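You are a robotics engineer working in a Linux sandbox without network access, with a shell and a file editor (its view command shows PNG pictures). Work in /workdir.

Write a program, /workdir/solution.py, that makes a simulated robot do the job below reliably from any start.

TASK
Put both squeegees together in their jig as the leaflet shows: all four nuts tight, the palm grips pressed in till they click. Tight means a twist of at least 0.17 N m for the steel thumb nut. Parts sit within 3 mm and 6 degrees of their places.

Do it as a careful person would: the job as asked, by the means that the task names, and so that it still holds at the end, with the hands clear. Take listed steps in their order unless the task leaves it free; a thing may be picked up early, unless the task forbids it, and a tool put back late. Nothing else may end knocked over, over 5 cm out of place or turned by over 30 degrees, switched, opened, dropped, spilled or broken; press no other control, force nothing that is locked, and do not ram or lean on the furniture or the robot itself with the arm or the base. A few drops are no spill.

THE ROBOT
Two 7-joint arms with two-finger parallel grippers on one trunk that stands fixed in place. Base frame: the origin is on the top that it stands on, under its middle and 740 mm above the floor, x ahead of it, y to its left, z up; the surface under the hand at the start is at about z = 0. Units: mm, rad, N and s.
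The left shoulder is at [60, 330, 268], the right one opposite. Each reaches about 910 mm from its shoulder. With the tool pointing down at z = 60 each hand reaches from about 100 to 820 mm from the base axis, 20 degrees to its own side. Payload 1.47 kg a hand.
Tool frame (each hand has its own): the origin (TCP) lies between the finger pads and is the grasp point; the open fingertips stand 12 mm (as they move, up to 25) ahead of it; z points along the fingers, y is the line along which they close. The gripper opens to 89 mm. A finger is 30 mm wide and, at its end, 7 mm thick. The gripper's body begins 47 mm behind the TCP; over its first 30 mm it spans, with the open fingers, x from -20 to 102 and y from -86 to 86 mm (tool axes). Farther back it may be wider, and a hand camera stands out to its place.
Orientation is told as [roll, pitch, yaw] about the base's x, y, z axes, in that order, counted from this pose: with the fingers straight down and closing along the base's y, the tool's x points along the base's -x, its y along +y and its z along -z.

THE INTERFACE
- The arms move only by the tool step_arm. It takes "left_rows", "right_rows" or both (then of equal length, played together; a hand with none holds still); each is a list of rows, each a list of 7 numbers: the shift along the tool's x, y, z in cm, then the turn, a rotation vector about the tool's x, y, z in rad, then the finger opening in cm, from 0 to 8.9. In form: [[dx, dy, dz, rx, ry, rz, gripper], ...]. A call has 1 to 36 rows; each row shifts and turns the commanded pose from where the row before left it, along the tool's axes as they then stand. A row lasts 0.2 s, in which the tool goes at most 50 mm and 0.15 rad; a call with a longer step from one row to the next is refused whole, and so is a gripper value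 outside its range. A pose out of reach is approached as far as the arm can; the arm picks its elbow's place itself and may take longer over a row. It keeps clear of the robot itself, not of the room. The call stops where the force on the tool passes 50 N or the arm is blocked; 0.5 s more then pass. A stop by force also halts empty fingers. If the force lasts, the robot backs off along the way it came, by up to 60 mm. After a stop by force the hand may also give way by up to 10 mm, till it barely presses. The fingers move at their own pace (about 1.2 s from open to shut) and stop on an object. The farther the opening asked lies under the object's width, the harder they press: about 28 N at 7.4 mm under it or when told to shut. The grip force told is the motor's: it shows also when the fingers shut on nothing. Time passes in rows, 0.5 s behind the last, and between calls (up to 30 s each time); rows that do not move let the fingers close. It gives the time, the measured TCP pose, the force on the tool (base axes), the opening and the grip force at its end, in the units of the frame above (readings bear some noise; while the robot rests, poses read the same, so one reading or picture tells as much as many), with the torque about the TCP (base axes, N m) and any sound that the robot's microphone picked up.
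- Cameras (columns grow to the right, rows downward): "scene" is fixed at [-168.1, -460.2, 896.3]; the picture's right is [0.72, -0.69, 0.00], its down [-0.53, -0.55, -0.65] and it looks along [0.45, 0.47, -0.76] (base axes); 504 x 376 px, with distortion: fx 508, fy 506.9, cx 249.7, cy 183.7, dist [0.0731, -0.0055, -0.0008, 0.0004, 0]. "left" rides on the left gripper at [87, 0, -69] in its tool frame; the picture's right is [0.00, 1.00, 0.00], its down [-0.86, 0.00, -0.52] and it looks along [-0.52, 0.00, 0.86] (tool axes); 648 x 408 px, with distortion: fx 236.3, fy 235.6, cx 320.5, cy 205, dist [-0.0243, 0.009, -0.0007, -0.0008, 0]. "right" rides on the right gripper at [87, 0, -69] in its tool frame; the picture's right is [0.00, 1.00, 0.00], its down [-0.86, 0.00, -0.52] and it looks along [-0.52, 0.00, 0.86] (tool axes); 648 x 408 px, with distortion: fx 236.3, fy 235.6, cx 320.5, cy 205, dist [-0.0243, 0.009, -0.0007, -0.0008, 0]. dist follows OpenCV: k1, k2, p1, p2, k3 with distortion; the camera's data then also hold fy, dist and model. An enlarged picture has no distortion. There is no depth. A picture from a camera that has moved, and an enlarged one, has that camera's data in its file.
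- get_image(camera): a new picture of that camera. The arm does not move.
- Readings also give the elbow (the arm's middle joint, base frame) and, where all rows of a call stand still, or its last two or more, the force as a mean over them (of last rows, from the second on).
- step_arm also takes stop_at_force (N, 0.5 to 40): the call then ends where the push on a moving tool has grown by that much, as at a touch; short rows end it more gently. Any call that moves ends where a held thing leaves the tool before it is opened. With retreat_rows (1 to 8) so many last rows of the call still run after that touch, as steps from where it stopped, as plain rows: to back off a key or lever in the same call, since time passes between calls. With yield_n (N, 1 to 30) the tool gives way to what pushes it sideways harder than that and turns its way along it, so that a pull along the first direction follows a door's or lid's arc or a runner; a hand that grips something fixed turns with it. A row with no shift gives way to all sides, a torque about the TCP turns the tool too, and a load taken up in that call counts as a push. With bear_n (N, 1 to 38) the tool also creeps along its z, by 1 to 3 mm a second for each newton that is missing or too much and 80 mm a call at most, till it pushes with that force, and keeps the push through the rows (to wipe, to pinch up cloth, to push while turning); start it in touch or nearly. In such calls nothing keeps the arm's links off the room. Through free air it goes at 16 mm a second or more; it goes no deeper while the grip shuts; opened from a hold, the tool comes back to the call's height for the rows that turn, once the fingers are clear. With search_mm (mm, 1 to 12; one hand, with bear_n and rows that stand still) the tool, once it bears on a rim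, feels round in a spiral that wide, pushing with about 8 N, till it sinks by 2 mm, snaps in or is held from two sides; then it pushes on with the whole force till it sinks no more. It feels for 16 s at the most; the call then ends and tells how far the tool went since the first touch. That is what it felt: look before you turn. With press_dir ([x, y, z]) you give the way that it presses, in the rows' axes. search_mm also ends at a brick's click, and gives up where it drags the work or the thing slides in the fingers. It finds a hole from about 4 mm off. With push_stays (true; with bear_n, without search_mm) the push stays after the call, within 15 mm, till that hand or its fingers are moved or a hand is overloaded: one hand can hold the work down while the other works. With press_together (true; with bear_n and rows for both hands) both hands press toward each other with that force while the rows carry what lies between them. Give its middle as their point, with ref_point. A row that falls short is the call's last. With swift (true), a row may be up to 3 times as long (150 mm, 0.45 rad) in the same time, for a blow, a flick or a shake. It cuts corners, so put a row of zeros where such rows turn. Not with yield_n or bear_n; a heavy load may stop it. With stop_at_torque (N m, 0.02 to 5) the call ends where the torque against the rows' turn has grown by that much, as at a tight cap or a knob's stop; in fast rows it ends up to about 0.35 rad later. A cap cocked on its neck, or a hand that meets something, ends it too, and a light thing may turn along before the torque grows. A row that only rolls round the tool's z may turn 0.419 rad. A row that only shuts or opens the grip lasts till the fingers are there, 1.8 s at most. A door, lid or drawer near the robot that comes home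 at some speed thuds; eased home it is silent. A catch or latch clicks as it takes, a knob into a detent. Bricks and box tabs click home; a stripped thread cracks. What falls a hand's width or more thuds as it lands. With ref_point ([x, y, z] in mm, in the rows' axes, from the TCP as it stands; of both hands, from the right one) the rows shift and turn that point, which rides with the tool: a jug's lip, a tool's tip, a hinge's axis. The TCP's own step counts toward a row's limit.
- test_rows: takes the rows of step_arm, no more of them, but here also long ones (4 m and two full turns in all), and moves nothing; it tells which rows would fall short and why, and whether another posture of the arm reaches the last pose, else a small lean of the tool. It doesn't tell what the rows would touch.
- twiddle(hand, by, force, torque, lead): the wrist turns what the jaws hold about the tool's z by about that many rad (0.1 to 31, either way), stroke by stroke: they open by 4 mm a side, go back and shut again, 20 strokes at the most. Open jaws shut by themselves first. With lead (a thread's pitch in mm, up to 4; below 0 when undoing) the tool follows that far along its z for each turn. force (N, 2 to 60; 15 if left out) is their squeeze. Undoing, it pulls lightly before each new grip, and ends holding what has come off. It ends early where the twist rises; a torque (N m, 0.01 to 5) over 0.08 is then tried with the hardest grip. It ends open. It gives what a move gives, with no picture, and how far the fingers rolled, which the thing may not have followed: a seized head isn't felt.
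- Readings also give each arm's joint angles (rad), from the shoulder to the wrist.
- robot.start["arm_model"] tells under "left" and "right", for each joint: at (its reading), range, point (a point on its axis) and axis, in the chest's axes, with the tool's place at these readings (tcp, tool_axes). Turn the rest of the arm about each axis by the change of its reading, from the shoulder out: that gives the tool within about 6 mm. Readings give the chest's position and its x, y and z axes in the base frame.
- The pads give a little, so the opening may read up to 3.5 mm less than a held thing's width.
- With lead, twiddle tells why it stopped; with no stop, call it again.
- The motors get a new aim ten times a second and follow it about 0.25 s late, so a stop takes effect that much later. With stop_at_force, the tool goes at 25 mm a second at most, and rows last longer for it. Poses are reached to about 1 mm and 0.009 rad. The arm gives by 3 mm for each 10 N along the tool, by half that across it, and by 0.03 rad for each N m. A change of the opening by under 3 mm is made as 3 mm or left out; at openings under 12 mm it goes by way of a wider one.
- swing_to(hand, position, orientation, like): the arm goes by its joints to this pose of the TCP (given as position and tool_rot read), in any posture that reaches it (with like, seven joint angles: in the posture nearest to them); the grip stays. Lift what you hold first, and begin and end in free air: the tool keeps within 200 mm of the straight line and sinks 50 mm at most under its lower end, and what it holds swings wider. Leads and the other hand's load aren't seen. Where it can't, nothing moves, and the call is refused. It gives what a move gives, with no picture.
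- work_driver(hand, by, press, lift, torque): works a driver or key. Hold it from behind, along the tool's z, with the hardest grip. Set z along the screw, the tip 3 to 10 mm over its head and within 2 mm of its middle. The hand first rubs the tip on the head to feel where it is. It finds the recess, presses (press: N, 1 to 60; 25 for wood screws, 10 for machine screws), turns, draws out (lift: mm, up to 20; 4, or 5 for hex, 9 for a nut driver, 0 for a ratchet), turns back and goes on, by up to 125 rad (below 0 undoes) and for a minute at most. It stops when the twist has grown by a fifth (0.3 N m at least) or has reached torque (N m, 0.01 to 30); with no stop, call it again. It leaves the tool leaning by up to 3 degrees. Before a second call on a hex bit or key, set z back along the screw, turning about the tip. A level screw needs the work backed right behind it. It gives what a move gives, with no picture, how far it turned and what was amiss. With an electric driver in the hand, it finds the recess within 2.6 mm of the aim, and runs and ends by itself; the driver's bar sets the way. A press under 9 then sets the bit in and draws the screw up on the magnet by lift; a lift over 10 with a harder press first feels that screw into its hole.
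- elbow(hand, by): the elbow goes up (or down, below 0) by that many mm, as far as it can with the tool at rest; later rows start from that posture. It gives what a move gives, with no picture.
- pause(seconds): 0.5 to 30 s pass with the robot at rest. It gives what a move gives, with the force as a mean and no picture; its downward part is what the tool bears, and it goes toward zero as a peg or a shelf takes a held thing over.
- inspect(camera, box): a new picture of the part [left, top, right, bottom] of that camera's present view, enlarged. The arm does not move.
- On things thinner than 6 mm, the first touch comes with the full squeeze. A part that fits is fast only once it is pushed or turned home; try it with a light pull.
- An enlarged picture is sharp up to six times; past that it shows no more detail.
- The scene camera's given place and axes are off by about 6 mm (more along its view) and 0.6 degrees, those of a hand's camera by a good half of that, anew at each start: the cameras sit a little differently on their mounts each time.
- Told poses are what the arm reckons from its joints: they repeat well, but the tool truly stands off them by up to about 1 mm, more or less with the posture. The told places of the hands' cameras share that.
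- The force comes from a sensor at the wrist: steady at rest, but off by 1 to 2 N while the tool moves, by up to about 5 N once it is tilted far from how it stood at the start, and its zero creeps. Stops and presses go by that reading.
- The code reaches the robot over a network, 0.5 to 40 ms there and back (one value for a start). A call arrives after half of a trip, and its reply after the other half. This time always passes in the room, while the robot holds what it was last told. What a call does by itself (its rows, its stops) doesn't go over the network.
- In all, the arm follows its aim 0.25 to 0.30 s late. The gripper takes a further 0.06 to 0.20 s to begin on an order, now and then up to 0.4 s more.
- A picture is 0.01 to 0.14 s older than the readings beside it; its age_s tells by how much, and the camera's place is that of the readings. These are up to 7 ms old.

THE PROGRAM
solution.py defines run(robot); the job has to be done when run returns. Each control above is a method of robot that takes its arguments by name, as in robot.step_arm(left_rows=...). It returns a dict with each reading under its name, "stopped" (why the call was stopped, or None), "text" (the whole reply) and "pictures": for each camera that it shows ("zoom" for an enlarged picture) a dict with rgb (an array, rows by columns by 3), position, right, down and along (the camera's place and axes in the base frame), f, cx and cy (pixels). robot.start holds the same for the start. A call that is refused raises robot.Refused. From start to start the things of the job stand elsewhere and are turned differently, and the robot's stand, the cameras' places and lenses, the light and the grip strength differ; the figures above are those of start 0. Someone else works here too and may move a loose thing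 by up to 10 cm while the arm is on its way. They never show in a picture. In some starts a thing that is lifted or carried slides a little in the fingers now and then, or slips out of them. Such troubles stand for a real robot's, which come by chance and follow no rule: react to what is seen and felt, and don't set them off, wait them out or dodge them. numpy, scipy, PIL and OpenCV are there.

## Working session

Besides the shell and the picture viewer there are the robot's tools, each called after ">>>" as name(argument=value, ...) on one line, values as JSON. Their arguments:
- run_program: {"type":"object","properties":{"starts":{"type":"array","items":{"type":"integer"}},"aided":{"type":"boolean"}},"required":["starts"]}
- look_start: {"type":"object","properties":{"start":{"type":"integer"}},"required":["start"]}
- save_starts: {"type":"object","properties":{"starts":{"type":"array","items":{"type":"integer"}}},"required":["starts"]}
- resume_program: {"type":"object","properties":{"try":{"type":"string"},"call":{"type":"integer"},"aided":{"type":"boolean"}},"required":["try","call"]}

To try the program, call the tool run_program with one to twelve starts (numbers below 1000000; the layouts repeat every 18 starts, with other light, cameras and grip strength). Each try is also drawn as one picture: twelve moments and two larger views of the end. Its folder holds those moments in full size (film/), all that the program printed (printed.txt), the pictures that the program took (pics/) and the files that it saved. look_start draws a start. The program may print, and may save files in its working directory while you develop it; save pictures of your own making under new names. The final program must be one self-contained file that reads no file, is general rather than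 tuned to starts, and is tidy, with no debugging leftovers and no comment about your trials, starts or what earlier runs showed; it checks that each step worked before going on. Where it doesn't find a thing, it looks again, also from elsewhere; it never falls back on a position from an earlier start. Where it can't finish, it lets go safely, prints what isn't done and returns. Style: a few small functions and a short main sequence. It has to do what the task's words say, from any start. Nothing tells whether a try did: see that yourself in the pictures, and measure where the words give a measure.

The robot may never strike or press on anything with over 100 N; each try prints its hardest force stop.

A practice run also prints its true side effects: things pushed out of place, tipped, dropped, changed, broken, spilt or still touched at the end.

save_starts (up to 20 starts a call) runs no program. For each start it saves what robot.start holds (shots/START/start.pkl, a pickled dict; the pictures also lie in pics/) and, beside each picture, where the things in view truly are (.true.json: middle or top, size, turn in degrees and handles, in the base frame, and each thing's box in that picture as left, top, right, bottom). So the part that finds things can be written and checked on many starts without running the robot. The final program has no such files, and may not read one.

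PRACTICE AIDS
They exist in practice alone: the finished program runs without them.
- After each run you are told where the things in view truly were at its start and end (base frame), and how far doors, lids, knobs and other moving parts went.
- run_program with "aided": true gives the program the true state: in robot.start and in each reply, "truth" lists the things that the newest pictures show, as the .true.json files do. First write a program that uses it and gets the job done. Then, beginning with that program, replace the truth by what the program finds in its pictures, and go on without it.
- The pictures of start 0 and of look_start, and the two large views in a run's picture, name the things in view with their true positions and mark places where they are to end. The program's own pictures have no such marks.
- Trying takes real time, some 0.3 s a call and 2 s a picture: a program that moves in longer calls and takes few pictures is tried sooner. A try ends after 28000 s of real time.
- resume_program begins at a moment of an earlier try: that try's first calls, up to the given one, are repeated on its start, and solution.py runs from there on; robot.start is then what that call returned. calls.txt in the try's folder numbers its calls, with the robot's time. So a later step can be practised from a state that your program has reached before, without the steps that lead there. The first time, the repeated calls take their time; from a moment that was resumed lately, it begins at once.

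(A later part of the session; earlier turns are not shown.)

```bash
cd /workdir && cat src/a_geom.py src/b_models.py src/b_search.py
```

```text
"""Puts two squeegees together in their jig: holders, rubbers, clamp strips, thumb nuts and palm grips.

The hands' cameras find each part by its colour and edges. The arm that suits it takes it, sights its seat,
feels it in, makes it fast and checks it. After a mishap the part is looked for again and the step is repeated.
"""
import itertools
from collections import defaultdict, namedtuple

import cv2
import numpy as np
from numpy.lib.stride_tricks import sliding_window_view
from scipy.optimize import least_squares
from scipy.spatial.transform import Rotation

UP = np.array([0.0, 0.0, 1.0])
FINGERS_DOWN = np.diag([-1.0, 1.0, -1.0])


# ---------------------------------------------------------------- poses (4 x 4, mm)

def spin(vector):
    return Rotation.from_rotvec(vector).as_matrix()


def turn_of(matrix):
    return Rotation.from_matrix(matrix[:3, :3]).as_rotvec()


def pose(at=(0, 0, 0), axes=None):
    frame = np.eye(4)
    frame[:3, 3] = at
    if axes is not None:
        frame[:3, :3] = axes
    return frame


def flat(at, yaw):
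    return pose(at, spin(UP * yaw))


def inv(frame):
    return np.linalg.inv(frame)


def carry(frame, points):
    return np.asarray(points, float) @ frame[:3, :3].T + frame[:3, 3]


def shifted(frame, by):
    return pose(by) @ frame


def at_height(frame, z):
    return shifted(frame, UP * (z - frame[2, 3]))


def laid_flat(frame, z):
    return flat([*frame[:2, 3], z], heading(frame))


def nudged(frame, step):
    """The frame shifted by step[:3] and turned about its own origin by step[3:]."""
    return pose(frame[:3, 3] + step[:3], spin(step[3:]) @ frame[:3, :3])


def pose_change(start, end):
    return np.r_[end[:3, 3] - start[:3, 3], turn_of(end @ inv(start))]


def path(poses, step, turn):
    """The poses, with so many between them that none is over step (mm) and turn (rad) from the last."""
    found = [poses[0]]
    for here, goal in zip(poses, poses[1:]):
        change = pose_change(here, goal)
        count = max(1, int(np.ceil(max(np.linalg.norm(change[:3]) / step, np.linalg.norm(change[3:]) / turn))))
        found += [nudged(here, change * k / count) for k in range(1, count + 1)]
    return found


def unit(vectors):
    return vectors / np.maximum(np.linalg.norm(vectors, axis=-1, keepdims=True), 1e-9)


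def wrap(angle):
    return (angle + np.pi) % (2 * np.pi) - np.pi


def slant_of(frame):
    """How far the frame's z leans from the vertical."""
    return np.arccos(np.clip(frame[2, 2], -1, 1))


def heading(frame):
    """Where the frame's x points, seen from above."""
    return np.arctan2(frame[1, 0], frame[0, 0])


def lean_and_yaw(axes):
    """Splits axes into a turn about the vertical, followed by a lean (a rotation vector)."""
    lean = unit(np.cross(UP, axes[:3, 2])) * slant_of(axes)
    return lean, heading(spin(-lean) @ axes[:3, :3])


def tool_pose(at, yaw, pitch=0.0):
    """Fingers down, camera looking towards yaw; a pitch above 0 raises the camera's side."""
    return pose(at, spin(UP * yaw) @ spin([0, pitch, 0]) @ FINGERS_DOWN)


# ---------------------------------------------------------------- the things of the job
# Each thing's frame lies in the middle of its underside, x along it, y towards its back.

LENGTHS = {"short": 140, "long": 200}
POCKET_Y = {"short": -53.2, "long": 68.8}
JIG_TOP, LIP, BLOCK, RIM, STUD_TIP = 18.0, 7.0, 22.0, 25.8, 34.0
STUD_Y, SOCKET_Y = -23.5, 17.1
ON_STICKS = 15.0        # the height at which the rubbers are laid out
RIB_PITCH = 7.4         # on a palm grip's top
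NUT_HEIGHT = 18.0
NUT_SLANTS = 0.0, 1.1, np.pi / 2, np.pi     # it rests on its collar, on two rims, on its side or on its head
NUT_LEANS = 1.9, 2.4                        # or leans on something


def stud_xs(length):
    return -0.3 * length, 0.3 * length


def holder_shape(length):
    shape = Shape().box((-length / 2, -7.5, 0), (length / 2, 37.5, BLOCK), rounding=3)
    shape.box((-length / 2, -37.5, 0), (length / 2, -4, LIP), rounding=1)
    shape.box((-43.5, SOCKET_Y - 16.5, BLOCK), (43.5, SOCKET_Y + 16.5, RIM), weight=0.6, foot=0.3)
    mouth = [(40.4 * x, SOCKET_Y + 13.4 * y, RIM) for x, y in ((-1, -1), (1, -1), (1, 1), (-1, 1))]
    for k in range(4):
        shape.line(mouth[k - 1], mouth[k], UP, UP, weight=0.6)
    for x in stud_xs(length):
        shape.drum(x, STUD_Y, LIP, STUD_TIP - 1.5, 2.9, weight=0.6)
        shape.ring(x, STUD_Y, STUD_TIP, 2.0, hollow=True, weight=0.6, count=10)
    return shape


def plate_shape(length, width, height, hole_y):
    shape = Shape().box((-length / 2, -width / 2, 0), (length / 2, width / 2, height))
    for x in stud_xs(length):
        shape.ring(x, hole_y, height, 3.3, hollow=True, weight=2)
    return shape


def jig_shape():
    shape = Shape().box((-115, -125, 0), (115, 125, JIG_TOP), rounding=0.8, pitch=6, foot=0.2)
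    for size, y in POCKET_Y.items():
        x = LENGTHS[size] / 2 + 0.75
        for front in (y - 43.5, y + 38.25):
            shape.box((-x - 5.25, front, JIG_TOP), (x + 5.25, front + 5.25, JIG_TOP + 5), weight=0.3, pitch=5, foot=1)
        for left in (-x - 5.25, x):     # only the end walls tell which way round the jig stands
            shape.box((left, y - 38.25, JIG_TOP), (left + 5.25, y + 38.25, JIG_TOP + 5), weight=1.5, pitch=4, foot=1)
    return shape


def nut_sides():
    shape = Shape().drum(0, 0, 6, NUT_HEIGHT, 11.5).drum(0, 0, 0, 6, 8.4)
    for angle in np.arange(12) * np.pi / 6:
        out = spin(UP * angle)[0]
        shape.line(11.5 * out + 7 * UP, 11.5 * out + 17 * UP, out, out, weight=0.5, pitch=2)
    return shape


def nut_shape():
    shape = nut_sides()
    for z, radius, facing, count in ((NUT_HEIGHT, 11.3, 1, 48), (6, 11.3, -1, 48), (0, 8.2, -1, 32)):
        shape.ring(0, 0, z, radius, facing, count=count, weight=1 if facing > 0 else 0.6)
    shape.ring(0, 0, NUT_HEIGHT, 3.3, hollow=True, weight=2, count=24)
    return shape.ring(0, 0, 0, 3.3, facing=-1, hollow=True, weight=2, count=24)


def grip_shape():
    shape = Shape().box((-40, -13, 0), (40, 13, 16), rounding=1.2, pitch=2)
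    for rib, side in itertools.product(np.arange(-4.5, 5) * RIB_PITCH, (-1.4, 1.4)):
        shape.line((rib + side, -10, 16.3), (rib + side, 10, 16.3), UP, UP, weight=0.25, pitch=4)
    return shape


class Kind:
    """A kind of thing. hold is where the fingertips take it: y, height, and its width there.
    clear is the least score at which it counts as recognised."""

    def __init__(self, name, shape, size, colour, hold=None, reversible=False, clear=0.55):
        self.name, self.shape, self.size, self.colour = name, shape, np.array(size, float), colour
        self.hold, self.reversible, self.clear = hold, reversible, clear
        self.small = size[0] < 100
        self.core = np.mgrid[-0.46:0.46:12j, -0.35:0.35:3j, 0.25:0.25:1j].reshape(3, -1).T * size

    def middle(self, frame):
        return carry(frame, UP * self.size[2] / 2)

    def corners(self, frame, margin=0.0):
        low = self.size * [-0.5, -0.5, 0] - margin
        return carry(frame, list(itertools.product(*zip(low, low + self.size + 2 * margin))))


class Thing:
    """Where a thing of some kind lies, or seems to lie. score tells how well the pictures bear that out."""

    def __init__(self, kind, frame, score=1.0):
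        self.kind, self.frame, self.score = kind, frame, score

    def middle(self):
        return self.kind.middle(self.frame)

    def corners(self, margin=0.0):
        return self.kind.corners(self.frame, margin)

    def solid(self):
        return self.kind.shape, self.frame

    def covers(self, other):
        """Whether the other's middle lies within this one's outline."""
        off = (other.middle() - self.middle()) @ self.frame[:3, :3]
        return (np.abs(off) < self.kind.size / 2 + [4, 4, 25]).all()


HANDLED, LEFT_THERE = 1.9, 2.0     # the scores of a thing that a hand has been at, or has left at its place

LEAFLET = Kind("leaflet", Shape().box((-218, -8, -20), (218, 200, 305), weight=0, pitch=999), (420, 30, 0), "grey")
LEAFLET_FACE = pose([0, -15, 0], spin([-0.46, 0, 0]))       # it leans back from the strip that is seen of its foot
JIG = Kind("jig", jig_shape(), (230, 250, 23), "blue", clear=0.45)
NUT = Kind("thumb nut", nut_shape(), (24, 24, NUT_HEIGHT), "grey", (0, 8.5, 23), clear=0.62)
PALM_GRIP = Kind("palm grip", grip_shape(), (80, 26, 16), "grey", (0, 7.5, 26), reversible=True, clear=0.38)
HOLDERS = {size: Kind(f"{size} holder", holder_shape(length), (length, 75, STUD_TIP), "grey", (15, 8.5, 45))
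           for size, length in LENGTHS.items()}
RUBBERS = {size: Kind(f"{colour} rubber", plate_shape(LENGTHS[size], 48, 9, 9), (LENGTHS[size], 48, 9), colour,
                      (0, 2.0, 48))
           for size, colour in (("short", "orange"), ("long", "green"))}
STRIPS = {size: Kind(f"{size} clamp strip", plate_shape(length, 26, 8, 0), (length, 26, 8), "grey", (0, 2.0, 26),
                     reversible=True)
          for size, length in LENGTHS.items()}
PLATES = [*RUBBERS.values(), *STRIPS.values()]      # alike on both faces
KINDS = [JIG, *HOLDERS.values(), *PLATES, PALM_GRIP, NUT]


# ---------------------------------------------------------------- finding things by colour and outline

CELL = 2.0


def colour_maps(view):
    """How far each pixel is of each colour, told against the warm tone of the wood."""
    plain = view.tones.transpose(2, 0, 1) - 20
    red, green, blue = np.log(plain + 8)
    cool, leafy = blue - red, green - (red + blue) / 2
    woody = cool[(cool > -0.9) & (cool < 0) & (np.abs(leafy - 0.04) < 0.07)]
    cool = cool - (np.percentile(woody, 20) + 0.03 if woody.size > 0.05 * cool.size else -0.45)
    above = lambda value, limit, soft=0.16: np.clip((value - limit) / soft + 0.5, 0, 1).astype(np.float32)
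    glaring = above(plain[1] - plain[2], 68, 20) * (plain[0] > plain[1] - 5)     # orange in too much light
    grey, light = above(cool, 0.2) * above(-cool, -0.75) * above(-leafy, -0.25), np.log(plain.mean(0) + 8)
    return {"grey": grey,
            "dark": grey * above(np.median(light) - light, 0.2, 0.25),
            "blue": above(cool, 0.72),
            "green": above(leafy, 0.33) * above(cool, 0.0),
            "orange": np.maximum(above(-cool, 0.28) * above(leafy, 0.04, 0.05), glaring)}


def plan_view(views, middle, radius, height):
    """The colour maps as seen from above, on a square grid at this height, averaged over the views."""
    ticks = np.arange(-radius, radius + 1, CELL)
    points = np.stack([*np.meshgrid(middle[0] + ticks, middle[1] + ticks), np.full((len(ticks),) * 2, height)], -1)
    coarse = points[::4, ::4]
    count = np.full(points.shape[:2], 0.01, np.float32)
    sums = defaultdict(lambda: np.full_like(count, 0.0035))
    for view in views:
        shown = view.shows(coarse.reshape(-1, 3)).reshape(coarse.shape[:2])
        shown = np.kron(shown, np.ones((4, 4), bool))[:len(ticks), :len(ticks)]
        pixels = view.project(points)
        count += shown
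        for name, image in colour_maps(view).items():
            sums[name] += shown * view.sample(image, pixels)
    maps = defaultdict(lambda: np.zeros_like(count), {name: image / count for name, image in sums.items()})
    maps["blue"] = cv2.morphologyEx(maps["blue"], cv2.MORPH_CLOSE, np.ones((9, 9)))     # over the pockets' walls
    return maps


def outline_match(image, length, width, open_back):
    """For each cell: how well a filled rectangle that lies along the rows there stands out."""
    def mean(dx, dy, size_x, size_y):
        blurred = cv2.blur(image, (int(size_x / CELL) | 1, int(size_y / CELL) | 1))
        return np.roll(blurred, (-round(dy / CELL), -round(dx / CELL)), (0, 1))
    ends = [mean(s * (length / 2 - 5), 0, 6, width - 6) for s in (-1, 1)]
    inside = (mean(0, 0, length - 4, width - 4) + np.minimum(*ends)) / 2
    around = [mean(s * (length / 2 + 8), 0, 8, width) for s in (-1, 1)]
    around += [mean(0, s * (width / 2 + 8), length, 8) for s in ((-1,) if open_back else (-1, 1))]
    return inside - 0.6 * np.mean(around, 0) - 0.4 * np.max(around, 0)


def search(views, kinds, middle, radius, height=20.0):
    """Things of these kinds that seem to lie around middle, the likeliest first."""
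    maps = plan_view(views, middle, radius, height)
    found = []
    for kind in kinds:
        image = maps[kind.colour]
        length, width = (20, 20) if kind is NUT else kind.size[:2]
        centre, size = (len(image) - 1) / 2, image.shape
        best, yaws = np.zeros(size, np.float32), np.zeros(size)
        for degrees in np.arange(*((-130, -50) if kind is LEAFLET else (0, 180)), 900 / length):
            turn = cv2.getRotationMatrix2D((centre, centre), degrees, 1)
            match = outline_match(cv2.warpAffine(image, turn, size), length, width, kind is LEAFLET)
            match = cv2.warpAffine(match, turn, size, flags=cv2.WARP_INVERSE_MAP | cv2.INTER_LINEAR)
            yaws[match > best] = np.radians(degrees)
            best = np.maximum(best, match)
        while best.max() > 0.35:
            row, column = np.unravel_index(best.argmax(), size)
            at = [*(middle[:2] + (np.array([column, row]) - centre) * CELL), height - min(0.7 * kind.size[2], 13)]
            found.append(Thing(kind, flat(at, yaws[row, column]), float(best.max())))
            cv2.circle(best, (int(column), int(row)), int(max(width, length / 2) / CELL), 0, -1)
    return sorted(found, key=lambda thing: -thing.score)


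def all_coloured(thing, views, others):
    """Whether the thing is a rubber whose colour shows all over its top. That tells more than blurred edges do."""
    kind = thing.kind
    top = carry(thing.frame, np.mgrid[-0.46:0.46:24j, -0.42:0.42:8j, 1:1:1j].reshape(3, -1).T * kind.size)
    shares = []
    for view in views:
        shares.extend(view.sample(colour_maps(view)[kind.colour], view.project(top[None]))[0, view.shows(top, others)])
    return kind in RUBBERS.values() and len(shares) > len(top) and np.mean(shares) > 0.95


def overturned(kind, frame):
    """The pose of a thing that takes the same room, upside down."""
    return frame @ pose(UP * kind.size[2], spin([0, np.pi, 0]))


def levelled(kind, frame):
    """The pose without the tilts that are too slight to be told from pictures. A nut's y is made level."""
    if kind is not NUT and frame[2, 2] < 0:
        upright = levelled(kind, overturned(kind, frame))
        return upright if kind in PLATES else overturned(kind, upright)
    if kind is NUT:
        slant = next((rest for rest in NUT_SLANTS if abs(slant_of(frame) - rest) < 0.15), slant_of(frame))
        yaw, lean = np.arctan2(frame[1, 2], frame[0, 2]), [0, slant, 0]
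    else:
        lean, yaw = lean_and_yaw(frame)
        lean = lean @ spin(UP * yaw)
        lean *= np.abs(lean) * kind.size[[1, 0, 2]] / 2 > 1.5
    return pose(kind.middle(frame), spin(UP * yaw) @ spin(lean)) @ pose(-UP * kind.size[2] / 2)


def search_near(guess, views, doubt, height=20.0):
    """What the colours show of this kind of thing within doubt (mm) of the guess, the likeliest first."""
    middle = guess.middle()
    found = search(views, [guess.kind], middle, doubt + np.hypot(*guess.kind.size[:2]) / 2 + 20, height)
    return [thing for thing in found if np.linalg.norm(thing.middle()[:2] - middle[:2]) < doubt]


def identify(kind, rough, views, others):
    """The exact pose of a large thing that lies any way round at this rough one, and how well it fits the views."""
    count = 4 if kind is JIG else 1 if kind.reversible else 2
    tries = [fit(kind.shape, rough @ flat([0, 0, 0], 2 * np.pi * k / count), views, 7, lying_play(7, 0.1), others)
             for k in range(count)]
    tries = [fit(kind.shape, frame, views, 2, lying_play(4, 0.1), others) for frame, _ in tries]
    frame, score = max(tries, key=lambda found: found[1])
    points = carry(frame, kind.shape.edges[:, :3])
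    open_share = np.mean([view.shows(points, others).mean() for view in views])
    return Thing(kind, levelled(kind, frame), score * min(1, open_share / 0.35))


def recognise_lying(guess, views, doubt, others):
    """The poses at which the colours show a large thing that lies about level."""
    kind, found = guess.kind, []
    roughs = (rough for height in (20, 12, 30, 42, 54) for rough in search_near(guess, views, doubt, height)[:1]
              if rough.score > 0.62 or kind is JIG)
    for rough in itertools.chain(roughs, [guess] * (guess.score == LEFT_THERE)):
        found.append(identify(kind, rough.frame, views, others))
        if found[-1].score > kind.clear + 0.1:
            break
    return found


# ---------------------------------------------------------------- finding small or fallen things by their edges

BINS = 8


def novelty(view, others):
    """For each pixel: 1, or less where an edge of the other things shows."""
    image, eye = np.ones(view.rgb.shape[:2], np.float32), view.camera[:3, 3]
    for shape, frame in others:
        points, tangents, _ = shape.seen_from(carry(inv(frame), eye))
        shown = view.shows(carry(frame, points), [other for other in others if other[1] is not frame])
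        ends = np.stack([view.project(carry(frame, points + k * tangents))[shown] for k in (-3, 3)], 1)
        thickness = int(2.5 * view.f / np.linalg.norm(frame[:3, 3] - eye)) + 1
        cv2.polylines(image, list(np.int32(ends)), False, 0.4, thickness)
    return image


def edge_maps(view, centre, step, reach):
    """For a window of reach cells around the pixel centre, each step pixels wide: how near each cell lies
    to an edge. There is one map for each direction of edges and one for all of them. Two more tell
    where the colour sought is, and where it is missing."""
    cells = np.indices((2 * reach + 1,) * 2)[::-1].transpose(1, 2, 0)
    pixels = centre + step * (cells - reach)
    tones = np.log(view.sample(cv2.GaussianBlur(view.tones, (0, 0), 0.3 * step), pixels))
    grey = tones.mean(2, keepdims=True)
    down, right = np.gradient(np.dstack([grey, 1.15 * (tones - grey)]), axis=(0, 1))
    angle = np.arctan2(2 * (right * down).sum(2), (right ** 2 - down ** 2).sum(2)) / 2
    strength = 2 * np.sqrt((right ** 2 + down ** 2).sum(2))
    inside = ((pixels > 0) & (pixels < view.rgb.shape[1::-1])).all(2)
    normal = np.dstack([np.cos(angle), np.sin(angle)])
    crest = strength >= np.maximum(view.sample(strength, cells + normal), view.sample(strength, cells - normal))
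    clear = inside * crest * strength ** 2 / (strength ** 2 + (0.03 + 2 * np.percentile(strength, 25)) ** 2)
    clear *= view.sample(view.novel, pixels)
    maps = [clear * np.cos(angle - k * np.pi / BINS) ** 8 for k in range(BINS)] + [clear]
    maps = [sum(share * cv2.dilate(image, cv2.getStructuringElement(cv2.MORPH_ELLIPSE, (size, size)))
                for size, share in ((1, 0.2), (3, 0.5), (5, 0.3))) for image in maps]
    tint = view.sample(view.tint, pixels)
    return np.float32([*maps, inside * tint, inside * (tint - 1)])


def template(kind, frame, view, grain):
    """The pixels at which the thing's edges would show, with the map and the weight of each.
    Edges beside a nut count against it, as do the wrong colour within a thing and the dark beside a palm grip."""
    eye = carry(inv(frame), view.camera[:3, 3])
    points, tangents, weights = (column[::max(1, int(grain))] for column in kind.shape.seen_from(eye))
    pixels, ahead = (view.project(carry(frame, spots)) for spots in (points, points + tangents))
    bins = np.rint(np.arctan2(*(ahead - pixels).T[::-1]) / np.pi * BINS + BINS / 2).astype(int) % BINS
    areas = [(kind.core, BINS + 2, 0.6)] * (kind is not NUT)
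    if kind.small:
        across = 5 * grain * unit(np.cross(tangents, points - eye))
        beside = np.vstack([points + across, points - across])
        beside = beside[~kind.shape.hides(beside + 60 * unit(beside - eye), eye, 3 * grain)]
        areas.append((beside, BINS, -0.6) if kind is NUT else (beside, BINS + 1, -0.45))
    found = [(view.project(carry(frame, spots)), np.full(len(spots), channel), np.full(len(spots), weight) / len(spots))
             for spots, channel, weight in areas]
    return [np.concatenate(column) for column in zip((pixels, bins, weights / weights.sum()), *found)]


def sweep(kind, turns, views, middle, doubt, grain):
    """Tries the thing with each of the turns at all places within doubt (mm along x, y and z) of middle.
    Returns the best place for each turn, the likeliest first."""
    ticks = [np.arange(-reach, reach + 0.1, grain * pitch) for reach, pitch in zip(doubt, (1.5, 1.5, 2.5))]
    shifts = np.stack(np.meshgrid(*ticks), -1).reshape(len(ticks[1]), -1, 3)
    frames = [pose(middle, axes) @ pose(-UP * kind.size[2] / 2) for axes in turns]
    totals = np.zeros((len(frames), *shifts.shape[:2]), np.float32)
    for view in views:
        centre, step = view.project(middle), grain * view.f / np.linalg.norm(middle - view.camera[:3, 3])
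        cells = (view.project(middle + shifts) - centre) / step
        span, margin = int(np.abs(cells).max()) + 1, int(0.7 * np.linalg.norm(kind.size) / grain) + 10
        windows = sliding_window_view(edge_maps(view, centre, step, span + margin), (2 * span + 1,) * 2, (1, 2))
        for frame, total in zip(frames, totals):
            pixels, bins, weights = template(kind, frame, view, grain)
            x, y = np.clip(np.rint((pixels - centre) / step).astype(int) + margin, 0, 2 * margin).T
            match = np.tensordot(np.float32(weights), windows[np.int_(bins), y, x], 1)
            total += view.sample(match, cells + span) / len(views)
    found = [Thing(kind, shifted(frame, shifts.reshape(-1, 3)[total.argmax()]), float(total.max()))
             for frame, total in zip(frames, totals)]
    return sorted(found, key=lambda thing: -thing.score)


def climb(thing, views, grain):
    """Turns and shifts a thing bit by bit, for as long as that makes it match better."""
    sizes = grain * np.array([5.2, 8.8, 4]) / thing.kind.size[[1, 0, 0]]
    steps = [spin(sizes * step) for step in itertools.product((-1, 0, 1), repeat=3)]
    thing = Thing(thing.kind, thing.frame, -1)
    while True:
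        turns = thing.frame[:3, :3] @ steps
        better = sweep(thing.kind, turns, views, thing.middle(), np.multiply(grain, [6, 6, 10]), grain)[0]
        if better.score < thing.score + 0.003:
            return thing
        thing = better


def likely_turns(guess, fallen):
    """The ways that the thing may be turned, in groups. A large one that falls keeps about its heading."""
    kind = guess.kind
    if kind is NUT:
        slants = NUT_SLANTS + NUT_LEANS if fallen else NUT_SLANTS
        return [[spin(UP * k * np.pi / 12) @ spin([0, slant, 0])
                 for slant in slants for k in range(24 if np.sin(slant) > 0.1 else 1)]]
    yaws, pitches = np.degrees(heading(guess.frame)) + np.arange(-30, 31, 5), (-9, 0, 9)
    if kind is PALM_GRIP:
        yaws, pitches = range(0, 180, 6), range(-14, 15, 7)
    return [Rotation.from_euler("ZYX", list(itertools.product(yaws, pitches, [roll])), degrees=True).as_matrix()
            for roll in ((0, -45, 45, 90) if fallen else (0,))]


def sunk(thing, others):
    """The share of the thing's core that would lie within the table or the other things."""
    core = carry(thing.frame, thing.kind.core) + UP * 2
    inside = [shape.distance(carry(inv(frame), core)) == 0 for shape, frame in others]
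    return np.any([core[:, 2] < 0, *inside], 0).mean()


def mirage(frame, views, others):
    """Up to 1 as far as nothing would bear a palm grip at this pose, and 1 more as far as its dark
    is that of the leaflet or another grip behind it."""
    rim, core = carry(frame, PALM_GRIP.shape.edges[:, :3]), carry(frame, PALM_GRIP.core)
    gaps = [shape.distance(carry(inv(place), rim)).min() for shape, place in others]
    dark = [(shape, place) for shape, place in others if shape in (PALM_GRIP.shape, LEAFLET.shape)]
    borrowed = np.mean([~view.shows(core + 40 * unit(core - view.camera[:3, 3]), dark) for view in views])
    return np.clip(min(rim[:, 2].min() - ON_STICKS, *gaps, 14) / 10 - 0.4, 0, 1) + borrowed


def ribbed(frame, views):
    """Whether a palm grip's top shows its ribs (up to 1) or is plain (down to -1); 0 if it is turned away."""
    along, shares = np.arange(-80, 80) * RIB_PITCH / 20, []
    points = carry(frame, np.stack(np.meshgrid(along, np.arange(-7, 8), 16), -1)[:, :, 0])
    for view in views:
        if unit(view.camera[:3, 3] - frame[:3, 3]) @ frame[:3, 2] > 0.3:
            tones = np.log(view.sample(view.tones, view.project(points))).mean((0, 2))
            tones -= np.polyval(np.polyfit(along, tones, 4), along)
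            shares.append(tones.reshape(8, 20).mean(0).var() / (tones.var() + 1e-9))
    return np.clip(4 * max(shares) - 1.4, -1, 1) if shares else 0


def stands(frame):
    """Whether a nut at this pose stands on one of its ends, so that it is alike from all sides."""
    return not -0.99 < frame[2, 2] < 0.85


def knurled(frame, views, others):
    """The share of a lying nut's knurls that show. Its rims alone look like any straight edge."""
    return fit(nut_sides(), frame, views, 0, np.repeat([0.01, 0.0001], 3), others)[1]


def roughly(guess, views, doubt, others, fallen):
    """A few poses within doubt (mm) of the guess at which the edges match best."""
    kind, (x, y, z), count = guess.kind, guess.middle(), int(np.ceil(doubt / 36))
    for view in views:
        view.novel, view.tint = novelty(view, others), colour_maps(view)["dark" if kind is PALM_GRIP else kind.colour]
    coarse, *finer = (0.5, 0.5) if kind is NUT else (1.0, 0.5) if kind.small else (2.5, 2.0, 1.0)
    ticks, reach = (2 * np.arange(count) + 1 - count) * doubt / count, (doubt / count, doubt / count, 12)
    tiles = list(itertools.product(x + ticks, y + ticks, (15, 38, 61) if fallen else [max(z, 18)]))
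    found = []
    for turns in likely_turns(guess, fallen):
        roughs = [rough for tile in tiles for rough in sweep(kind, turns, views, np.array(tile), reach, coarse)[:8]]
        found += sorted(roughs, key=lambda rough: sunk(rough, others) / 2 - rough.score)[:1 if found else 4]
    if not (kind.small or kind.reversible):
        found += [Thing(kind, rough.frame @ flat([0, 0, 0], np.pi)) for rough in found]
    for grain in finer:
        found = [climb(rough, views, grain) for rough in found]
    return found


def recognise_by_edges(guess, views, doubt, others, fallen):
    kind, found = guess.kind, []
    for rough in roughly(guess, views, doubt, others, fallen) + [guess] * (guess.score == LEFT_THERE):
        frame, share = fit(kind.shape, rough.frame, views, 1.5, lying_play(3, 0.1), others)
        score = sweep(kind, [frame[:3, :3]], views, kind.middle(frame), (0, 0, 0), 0.5)[0].score
        score += share / 2 + (min(guess.score, 1) - 1) / 5 - sunk(Thing(kind, frame), others) / 2
        if kind is NUT and not stands(frame):
            score -= 2 * max(0, 0.42 - knurled(frame, views, others))
        if kind is PALM_GRIP:
            frame = max(frame, overturned(kind, frame), key=lambda way: ribbed(way, views))
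            score += 0.25 * ribbed(frame, views) - 0.35 * mirage(frame, views, others)
        found.append(Thing(kind, levelled(kind, frame), score))
    return found


def recognise(guess, views, doubt, others, fallen):
    """The thing that two close views show near the guess, or None. If fallen, it may lie at any height and tilt."""
    found = (recognise_by_edges(guess, views, doubt, others, fallen) if guess.kind.small or fallen
             else recognise_lying(guess, views, doubt, others))
    clear = [thing for thing in found if thing.score > guess.kind.clear]
    return max(clear, key=lambda thing: thing.score, default=None)
```

```bash
cd /workdir && cat src/c_arm.py src/d_cell.py
```

```text
# ---------------------------------------------------------------- arms

WRIST = -247.0          # where the wrist bends, along the tool's z
TRAVEL_HEIGHT = 108.0   # of the TCP
FREE_HEIGHT = 72.0      # above which there are no parts
FOOT = 76.0             # the radius that a hand has to keep from each arm's first axis


class Trouble(Exception):
    """A step did not work out."""


def tip_reach(opening):
    """How far the fingertips stand ahead of the TCP."""
    return np.sqrt(55.0 ** 2 - (opening / 2 - 9) ** 2) - 29.8


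def hand_balls(opening):
    """Balls (x, y, z, radius) that stand for the fingers, the hand, its camera and the wrist."""
    tip, half = tip_reach(opening), opening / 2
    finger = [(x, half + y, tip - z, 0) for x in (-15, -5, 5, 15) for y in (1, 7) for z in (0, 10)]
    finger += [(0, half + 6, tip - 32, 14), (0, half + 32, -48, 22)]
    hand = [(0, 0, -95, 56), (55, 0, -95, 26), (90, 0, -85, 26), (0, 0, -170, 45), (0, 0, WRIST, 124)]
    return np.array([*finger, *np.multiply(finger, [1, -1, 1, 1]), *hand])


class Arm:
    """One arm. aim is its commanded pose, tool the measured one, load the thing that it holds,
    in the tool's frame, and hold the way in which it took that."""

    def __init__(self, robot, side):
        self.robot, self.side = robot, side
        self.sign = 1 if side == "left" else -1
        self.shoulder = np.array(robot.start["arm_model"][side]["point"][0][:2])
        self.clicked = False
        self.read(robot.start)
        self.aim, self.opening, self.load, self.hold = self.tool, 89.0, None, None
        self.lens = robot.start["pictures"][side]
        self.mount = inv(self.tool) @ camera_frame(self.lens)
        self.rest = tool_pose([220, self.sign * 600, 330], np.pi)

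    def read(self, reply):
        axes = Rotation.from_euler("xyz", reply[f"{self.side}_tool_rot"]).as_matrix() @ FINGERS_DOWN
        self.tool = pose(reply[f"{self.side}_position"], axes)
        self.width = reply[f"{self.side}_width"]
        self.joints, self.elbow = reply[f"{self.side}_joint angles"], reply[f"{self.side}_elbow"]
        sounds = reply.get("text", "").partition("heard")[2].partition("\n")[0]
        self.clicked |= "snap" in sounds or "click" in sounds
        return reply

    def rows(self, poses, step, turn):
        """The rows that lead from the present aim through the poses."""
        poses = path([self.aim, *poses], step, turn)
        steps = [inv(here) @ goal for here, goal in zip(poses, poses[1:])]
        return [np.r_[step[:3, 3] / 10, turn_of(step), self.opening / 10].tolist() for step in steps]

    def still(self, count=1):
        return [[0.0] * 6 + [self.opening / 10]] * count

    def send(self, rows, **options):
        """Plays the rows, and tells why they were stopped, if they were."""
        stopped = self.read(self.robot.step_arm(**{f"{self.side}_rows": rows}, **options))["stopped"]
        if self.load and not self.holds():
            self.aim = self.tool
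            raise Trouble(f"the {self.load.kind.name} slipped out of the fingers")
        return stopped

    def holds(self):
        return (4 if self.hold.rough else self.hold.width - 4) < self.width < self.hold.width + 4 + 4 * self.hold.rough

    def move(self, *poses):
        """Goes through the poses in free air. Once at rest, the reading corrects the known aim."""
        rows = self.rows(poses, 45, 0.14) + self.still(3)
        for first in range(0, len(rows), 36):
            stopped = self.send(rows[first:first + 36])
            if stopped:
                self.aim = self.tool
                raise Trouble(f"the {self.side} arm was stopped: {stopped}")
        miss = pose_change(poses[-1], self.tool)
        far_off = np.linalg.norm(miss[:3]) > 2 or np.linalg.norm(miss[3:]) > 0.015
        self.aim = nudged(poses[-1], miss * (1 if far_off else np.repeat([0.7, 0.5], 3)))

    def home_in(self, goal):
        """Goes to goal as exactly as the joints allow."""
        for _ in range(4):
            self.move(goal)
            miss = pose_change(goal, self.tool)
            if np.linalg.norm(miss[:2]) < 0.4 and abs(miss[5]) < 0.006:
                return
        if np.linalg.norm(miss[:3]) > 2.5:
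            raise Trouble(f"the {self.side} arm falls short of its goal")

    def lower_to(self, height, step=2.0, way_up=UP):
        """Goes down to this height, or till it touches. Tells whether it touched."""
        goal = shifted(self.aim, way_up * (height - self.aim[2, 3]))
        rows = self.rows([goal], max(step, (self.aim[2, 3] - height) / 32), 1)
        touched = bool(self.send(rows + self.still(2), stop_at_force=5))
        if not touched and self.tool[2, 3] > height + 3:
            self.aim = self.tool
            raise Trouble(f"the {self.side} arm does not get down far enough")
        self.aim = shifted(goal, way_up * (self.tool[2, 3] - height)) if touched else goal
        return touched

    def ease_elbow(self):
        """Swings a sharply bent elbow aside, so that the hand can go down close to the shoulder, and raises
        it again afterwards, since the first joint would run out of range with it."""
        bend, swivel = self.joints[3], abs(self.joints[2])
        cramped = bend > 3.05 and self.elbow[2] > 420 and self.tool[2, 3] < TRAVEL_HEIGHT + 4
        if cramped or 2.3 < bend < 2.95 and swivel > 0.7:
            try:
                self.read(self.robot.elbow(hand=self.side, by=-90 if cramped else 100))
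            except self.robot.Refused as refusal:
                print(f"The {self.side} elbow stays where it is: {refusal}")

    def way_up(self, tool):
        """The shift for each mm of height above this pose: straight up or, beside the arm's foot, outward too."""
        outward = np.r_[tool[:2, 3] - self.shoulder, 0]
        return UP + unit(outward) * (np.linalg.norm(outward) < 120)

    def above(self, tool, height):
        return shifted(tool, height * self.way_up(tool))

    def raised(self, tool):
        """This pose, lifted till the hand and its load pass over all parts."""
        lowest = carry(tool, self.load.corners(25 * self.hold.rough))[:, 2].min() if self.load else np.inf
        return self.above(tool, max(0, TRAVEL_HEIGHT - tool[2, 3], FREE_HEIGHT - lowest))

    def rise(self):
        """Lifts the hand over all parts: straight up or, where the robot itself is in the way, aslant."""
        home = unit(self.easy_pose(0)[:3, 3] - self.aim[:3, 3]) * [1, 1, 0]
        for reach, turn in [(0, 0), *itertools.product((50, 100), (0, -0.8, 0.8, -1.6, 1.6))]:
            goal = self.raised(shifted(self.aim, reach * spin(UP * turn) @ home))
            if goal[2, 3] > self.aim[2, 3] + 3 and (reach == 0 or self.reaches([goal])):
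                self.move(goal)

    def press(self, force, rows, **options):
        """Bears straight down through the rows."""
        self.send(rows, bear_n=force, press_dir=(-self.aim[2, :3]).tolist(), **options)
        self.aim = pose(self.tool[:3, 3], self.aim[:3, :3])

    def sweep(self, shift, bearing):
        """Goes sideways, bearing down or else till it meets resistance."""
        rows = self.rows([shifted(self.aim, shift)], 3.5, 1) + self.still(2)
        if bearing:
            return self.press(7, self.still(2) + rows)
        self.send(rows, stop_at_force=9)
        self.aim = self.tool
        self.move(shifted(self.aim, -2 * unit(shift)))

    def twist(self, by, torque):
        """Screws on what stands between the fingers. Returns the robot's report of why it stopped."""
        stopped = self.read(self.robot.twiddle(hand=self.side, by=by, lead=1.0, torque=torque))["stopped"]
        self.aim, self.opening = self.tool, self.width
        return stopped or ""

    def grip(self, opening):
        if min(opening, 89) != self.opening:
            self.opening = float(min(opening, 89))
            self.send(self.still())

    def let_go(self, thing):
        """Opens the fingers, and notes where the thing that they held is left."""
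        thing.frame, thing.score, self.load = self.tool @ self.load.frame, LEFT_THERE, None
        self.grip(self.hold.width + 7 + 10 * self.hold.rough)

    def yaw(self):
        return lean_and_yaw(self.aim[:3, :3] @ FINGERS_DOWN)[1]

    def bearing(self, point):
        x, y = point[:2] - self.shoulder
        return np.arctan2(y, x)

    def outward(self, tool):
        """The yaw at which the camera is on the far side of the hand, when it stands at this pose."""
        return self.bearing(carry(tool, [0, 0, -150])) + np.pi

    def wrist_turn(self, tool):
        """About the angle of the last joint at this pose."""
        return wrap(lean_and_yaw(tool[:3, :3] @ FINGERS_DOWN)[1] - self.outward(tool))

    def effort(self, tool):
        """How awkward this pose is for the arm: infinite where it is surely out of reach."""
        radius, apart = np.linalg.norm(carry(tool, [0, 0, WRIST])[:2] - self.shoulder * [[1, 1], [1, -1]], axis=1)
        strain = ((radius - 410) / 210) ** 4 + (max(0, 250 - radius) / 30) ** 2 + (max(0, 240 - apart) / 15) ** 2
        return strain + (self.wrist_turn(tool) / 2) ** 2 if 165 < radius < 725 and apart > 145 else np.inf

    def around(self, bearing, radius, z):
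        return np.r_[self.shoulder + radius * np.array([np.cos(bearing), np.sin(bearing)]), z]

    def easy_pose(self, bearing):
        """A pose at which all joints are far from their limits."""
        return tool_pose(self.around(bearing, 340, TRAVEL_HEIGHT), bearing + np.pi)

    def routes(self, start, goal):
        """Ways from start to goal that skirt the arm's own base and keep the wrist in its range:
        straight ones, round ones, and some that stay near the robot."""
        joint, turn = self.sign * self.joints[6], self.wrist_turn(goal)
        turns = [turn] + [turn - np.sign(turn) * 2 * np.pi] * int(abs(turn) > 2.4)
        ends = start[:3, 3], goal[:3, 3]
        bearings, radii = [self.bearing(at) for at in ends], [np.linalg.norm(at[:2] - self.shoulder) for at in ends]
        leans = [spin(-UP * bearing) @ lean_and_yaw(frame[:3, :3] @ FINGERS_DOWN)[0]
                 for frame, bearing in zip((start, goal), bearings)]
        for style, turn in itertools.product(("straight", "round", "near"), turns):
            yaws = self.outward(start) + joint + wrap(self.wrist_turn(start) - joint), self.outward(goal) + turn
            count = int(max(np.linalg.norm(ends[1] - ends[0]) / 130, np.ptp(yaws) / 0.8, np.ptp(bearings) / 0.5)) + 1
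            poses = []
            for share in np.arange(1, count) / count:
                mix = lambda a, b: a + (b - a) * share
                x, y, z = np.minimum(mix(*ends), [340 if style == "near" else np.inf, np.inf, np.inf])
                bearing = self.bearing(np.array([x, y]))
                radius = max(np.linalg.norm([x, y] - self.shoulder), min(260, mix(*radii) + 60))
                if style == "round":
                    bearing, radius = mix(*bearings), mix(*radii)
                axes = spin(spin(UP * bearing) @ mix(*leans)) @ spin(UP * mix(*yaws)) @ FINGERS_DOWN
                poses.append(pose(self.around(bearing, radius, z), axes))
            yield [start, *poses, goal]

    def reaches(self, poses):
        try:
            reply = self.robot.test_rows(**{f"{self.side}_rows": self.rows(poses, 1000, 1.5)})
        except self.robot.Refused:
            return False
        return "fall short" not in reply["text"]

    def balls(self):
        """Balls that stand for the hand and what it holds, in the tool's frame."""
        if not self.load:
            return hand_balls(self.width)
        return np.vstack([hand_balls(self.width), np.c_[self.load.corners(), np.zeros(8)]])

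    def stance(self, point, distance, turn, pitch):
        """The pose from which the camera sees the point at this distance, clear of the fingers."""
        tool = tool_pose([0, 0, 0], self.bearing(point) + np.pi + turn, pitch)
        sight = self.mount[:3, 3] + distance * np.array([-np.sin(0.3), 0, np.cos(0.3)])
        return shifted(tool, point - carry(tool, sight))

    def view(self, points=None):
        """An enlarged picture from the hand's camera that takes in these points."""
        whole = np.array(self.lens["rgb"].shape[1::-1])
        middle, share = whole * [0.5, 0.33], 0.33
        if points is not None:
            local = carry(inv(self.tool @ self.mount), points)
            pixels = local[:, :2] / np.maximum(local[:, 2:], 1) * self.lens["f"] + [self.lens["cx"], self.lens["cy"]]
            low, high = np.clip([pixels.min(0), pixels.max(0)], 0, whole)
            middle, share = (low + high) / 2, max(((high - low) / whole).max() / 2, 1 / 12)
        middle = np.clip(middle, share * whole, (1 - share) * whole)
        box = np.rint([*(middle - share * whole), *(middle + share * whole)]).astype(int).tolist()
        picture = self.robot.inspect(camera=self.side, box=box)["pictures"]["zoom"]
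        view = View(picture, self.tool @ self.mount, [(finger_shape(self.width), self.tool)])
        if self.load:
            self.watch_load(view)
            view.screens.append((self.load.kind.shape, self.tool @ self.load.frame))
        return view

    def watch_load(self, view):
        """Finds in the view how the load sits between the fingers, in which it may have slid."""
        shape, frame, axes = self.load.kind.shape, self.tool @ self.load.frame, self.tool[:3, :3]
        kept = fit(shape, frame, [view], 2, (2, 1.0, 0.5, 0.001, 0.004, 0.004), axes=axes)
        slid = fit(shape, frame, [view], 8, (6, 1.0, 4, 0.001, 0.15, 0.004), axes=axes)
        frame, self.load.score = slid if slid[1] > kept[1] + 0.05 else kept
        self.load.frame = inv(self.tool) @ frame


# ---------------------------------------------------------------- the two arms and what they know of the table

# The stances (distance, turn, pitch) from which a camera is measured
ALL_ROUND = (200, -2.3, 0), (230, -1.5, 0.45), (200, -0.4, -0.3), (260, 0.4, 0), (220, 1.5, 0.45), (220, 2.3, -0.3)


def gap(balls, tool, things):
    """The least distance between the balls of a hand at this pose and the things."""
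    middles = carry(tool, balls[:, :3])
    return min([(thing.kind.shape.distance(carry(inv(thing.frame), middles)) - balls[:, 3]).min()
                for thing in things], default=np.inf)


class Cell:
    def __init__(self, robot):
        self.arms = [Arm(robot, "left"), Arm(robot, "right")]
        self.busy = None       # the arm that is not at rest
        self.guesses = []      # where loose things seem to lie
        self.leaflet = []
        self.assembly = []     # the jig, then the parts that are in their places
        self.filled = []       # the seats of those parts
        self.clearings = []    # where the rubbers lay: free room once they are taken
        self.bad_grasps = []   # poses of the tool that did not work out
        self.slid = []         # where things lay when they were slid, and how that was done
        self.surveys = 0

    def solids(self, more=()):
        return [thing.solid() for thing in [*self.assembly, *more]]

    def heard_click(self):
        """Whether there has been a click since this was last asked."""
        heard = any(arm.clicked for arm in self.arms)
        for arm in self.arms:
            arm.clicked = False
        return heard

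    def use(self, arm):
        """Sends the other arm out of the way."""
        if self.busy and self.busy is not arm:
            self.go(self.busy, self.busy.rest)
        self.busy = arm

    def way(self, arm, goal, then=()):
        """A clear way to goal, from which the poses in 'then' are in reach as well, or None."""
        self.use(arm)
        least = min(0, gap(arm.balls(), arm.aim, self.leaflet) - 1)
        for way in arm.routes(arm.raised(arm.aim), arm.raised(goal)):
            poses = [*way, goal, *then]
            clear = all(gap(arm.balls(), tool, self.leaflet) > least for tool in path(poses, 30, 0.2))
            if clear and arm.reaches(poses):
                return [*way, goal]
        return None

    def visit(self, arm, goal, then=()):
        """Goes to goal if there is a way. Tells whether there was."""
        way = arm.effort(goal) < np.inf and self.way(arm, goal, then)
        if way:
            arm.move(*way)
            arm.ease_elbow()
        return bool(way)

    def go(self, arm, goal):
        """Goes to goal, if need be by way of easier poses."""
        detours = [at_height(arm.aim, 220), arm.easy_pose(arm.bearing(arm.aim[:3, 3]) / 2),
                   arm.easy_pose(arm.bearing(goal[:3, 3]))]
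        if not (self.visit(arm, goal) or any(self.visit(arm, via) and self.visit(arm, goal) for via in detours)):
            raise Trouble(f"the {arm.side} arm finds no clear way")

    def get_ready(self):
        """Looks over the table, and measures how the hands' cameras sit on their mounts."""
        for arm in self.arms:
            arm.move(at_height(arm.aim, 340))
        for arm in self.arms:
            self.go(arm, arm.rest)
        waiting = self.arms
        while waiting:
            if self.surveys > 4:
                raise Trouble("the jig, the leaflet or the rubbers are not to be seen")
            self.survey()
            waiting = [arm for arm in waiting if not (self.leaflet and self.calibrate(arm))]
        self.survey()
        self.clearings = [guess.frame for guess in self.rubbers()]

    def survey(self):
        """Looks over the table, each time from other places, for where things seem to lie around the jig."""
        x, y = ((250, 0), (250, 0), (330, 70), (290, -70))[self.surveys % 4]
        self.surveys += 1
        views = [arm.view() for arm, side, pitch in itertools.product(self.arms, (570, 130), (0, 0.55))
                 if self.visit(arm, tool_pose([x, arm.sign * (side + y), 330], np.pi, pitch))]
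        found = search(views, KINDS, np.array([300, 0]), 900)
        for jig in (self.assembly + [thing for thing in found if thing.kind is JIG])[:1]:
            middle = jig.middle()
            self.guesses = [thing for thing in found
                            if -40 < thing.middle()[0] < 680 and abs(thing.middle()[1] - middle[1]) < 600
                            and all(np.linalg.norm(thing.middle()[:2] - arm.shoulder) > 70 for arm in self.arms)]
            self.leaflet = [Thing(LEAFLET, thing.frame @ LEAFLET_FACE)
                            for thing in search(views, [LEAFLET], middle + [250, 0, 0], 450, 0)
                            if thing.middle()[0] > middle[0] + 120 and abs(thing.middle()[1] - middle[1]) < 150
                            ][:1] or self.leaflet
        for thing in self.assembly:
            self.explain(thing)

    def explain(self, thing):
        """Forgets the guesses that were this thing, or a part of it."""
        self.guesses = [guess for guess in self.guesses if guess.kind.colour != thing.kind.colour
                        or not (thing.covers(guess) or guess.covers(thing))]

    def likeliest(self, kind):
        return sorted((guess for guess in self.guesses if guess.kind is kind), key=lambda guess: -guess.score)

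    def rubbers(self):
        return [guess for kind in RUBBERS.values() for guess in self.likeliest(kind)[:1]]

    def calibrate(self, arm):
        """Looks at a rubber from all round. Tells whether that gave the place of the arm's camera."""
        for guess in sorted(self.rubbers(), key=lambda thing: arm.effort(arm.stance(thing.middle(), 200, 0, 0))):
            stances = [arm.stance(guess.middle(), *how) for how in ALL_ROUND]
            views = [arm.view(guess.corners(25)) for tool in stances if self.visit(arm, tool)]
            for rough in search_near(guess, views, 25)[:1] if len(views) > 3 else []:
                box = Shape().box(*rough.kind.shape.boxes[0])
                error, frame, score = calibrate(box, rough.frame, views, 30)
                if abs(frame[2, 3] - ON_STICKS) < 3.5:
                    rest, _, score = calibrate(box, at_height(frame, ON_STICKS), views, 0.001)
                    error = error @ rest
                if score > 0.37:
                    arm.mount = arm.mount @ error
                    return True
        return False

    def look(self, thing, doubt):
        """Two views, from either side, of a thing and of doubt (mm) around it."""
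        aside = spin(UP * heading(thing.frame)) @ [30, 40, 0]
        distance = max(190, 1.15 * np.hypot(*thing.kind.size[:2]), 2.5 * doubt)
        stances = [(arm, arm.stance(thing.middle(), distance, turn, pitch), -4 * pitch + 0.5 * (arm is not self.busy))
                   for arm in self.arms for turn in (0, -0.8, 0.8, -1.6, 1.6) for pitch in (0, -0.3, -0.55)]
        for arm, tool, _ in sorted(stances, key=lambda stance: stance[0].effort(stance[1]) + stance[2]):
            step = 50 * tool[:3, 1] if thing.kind in (NUT, JIG) else aside
            sides = [arm.raised(shifted(tool, k * step)) for k in (-1, 1)]
            if self.visit(arm, sides[0], sides[1:]):
                first = arm.view(thing.corners(doubt + 5))
                arm.move(sides[1])
                return [first, arm.view(thing.corners(doubt + 5))]
        return []

    def examine(self, guess, others, fallen):
        views = self.look(guess, 22)
        thing = recognise(guess, views, 22, others, fallen) if views else None
        ribs = thing and thing.kind is NUT and any(grip.covers(thing) and grip.score > 0.75
                                                   for grip in self.likeliest(PALM_GRIP))
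        return None if ribs else thing

    def locate(self, guess, others, fallen):
        """The thing that was guessed at, where it seemed to lie or some way from there, or None."""
        thing = self.examine(guess, others, fallen)
        views = self.look(guess, 130) if thing is None and guess.score > 0.7 else []
        alike = [part for part in self.assembly[1:] if part.kind.colour == guess.kind.colour]
        near = [rough for rough in search_near(guess, views, 130) if not any(part.covers(rough) for part in alike)][:2]
        if views and fallen and guess.score >= HANDLED:
            best = max(recognise_by_edges(guess, views, 108, others, fallen), key=lambda rough: rough.score)
            near.insert(0, Thing(best.kind, best.frame, HANDLED))
        return thing or next(filter(None, (self.examine(rough, others, fallen) for rough in near)), None)

    def find(self, kind, places=()):
        """A loose thing of this kind, seen from close by. If none shows on the table, the places are tried too."""
        for attempt in range(5):
            try:
                if attempt:
                    self.survey()
                    self.guesses += [Thing(kind, frame, LEFT_THERE) for frame in places if attempt == 2]
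                for guess in [guess for guess in self.likeliest(kind)[:5] if guess.score > 0.6 - 0.1 * attempt]:
                    fallen = kind is not JIG and (guess.score >= HANDLED or attempt > 2)
                    thing = self.locate(guess, self.solids(self.leaflet * kind.small), fallen)
                    guess.score = min(guess.score, 0.71)
                    if thing:
                        self.guesses.remove(guess)
                        self.explain(thing)
                        return thing
            except Trouble as trouble:
                print(f"{trouble}: looking again")
        thing = next(filter(None, self.comb(kind)), None) if kind.small else None
        if thing is None:
            raise Trouble(f"no {kind.name} is to be seen")
        return thing

    def comb(self, kind):
        """What close looks show on each bit of the jig, where a small grey thing doesn't stand out."""
        for x, y in itertools.product(range(-88, 89, 44), repeat=2):
            guess = Thing(kind, self.assembly[0].frame @ pose([x, y, 30]), HANDLED)
            yield self.examine(guess, self.solids(self.leaflet), True)

    def correct(self, base, views, screens=()):
        """Takes the exact pose of the jig or a holder from the views. Tells whether they show it."""
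        others = [*screens, *(thing.solid() for thing in self.assembly if thing is not base)]
        fits = [fit(base.kind.shape, base.frame, views, reach, lying_play(0.5, 0.001), others)
                for reach in (1.5, 4) if views]
        frame, score = max(fits, key=lambda found: found[1], default=(None, 0))
        if score > base.kind.clear - 0.05:
            base.frame = frame
        return frame is base.frame

    def follow_jig(self):
        """Looks for the jig again and, if it was moved, moves what is known of its parts along."""
        jig = self.assembly[0]
        found = self.locate(Thing(JIG, jig.frame, LEFT_THERE), self.solids()[1:], False)
        if found and 5 < np.abs(found.corners() - jig.corners())[:, :2].max() < 160:
            jig.frame = laid_flat(found.frame, 0)
            for seat in self.filled:
                seat.part.frame = seat.frame()
```

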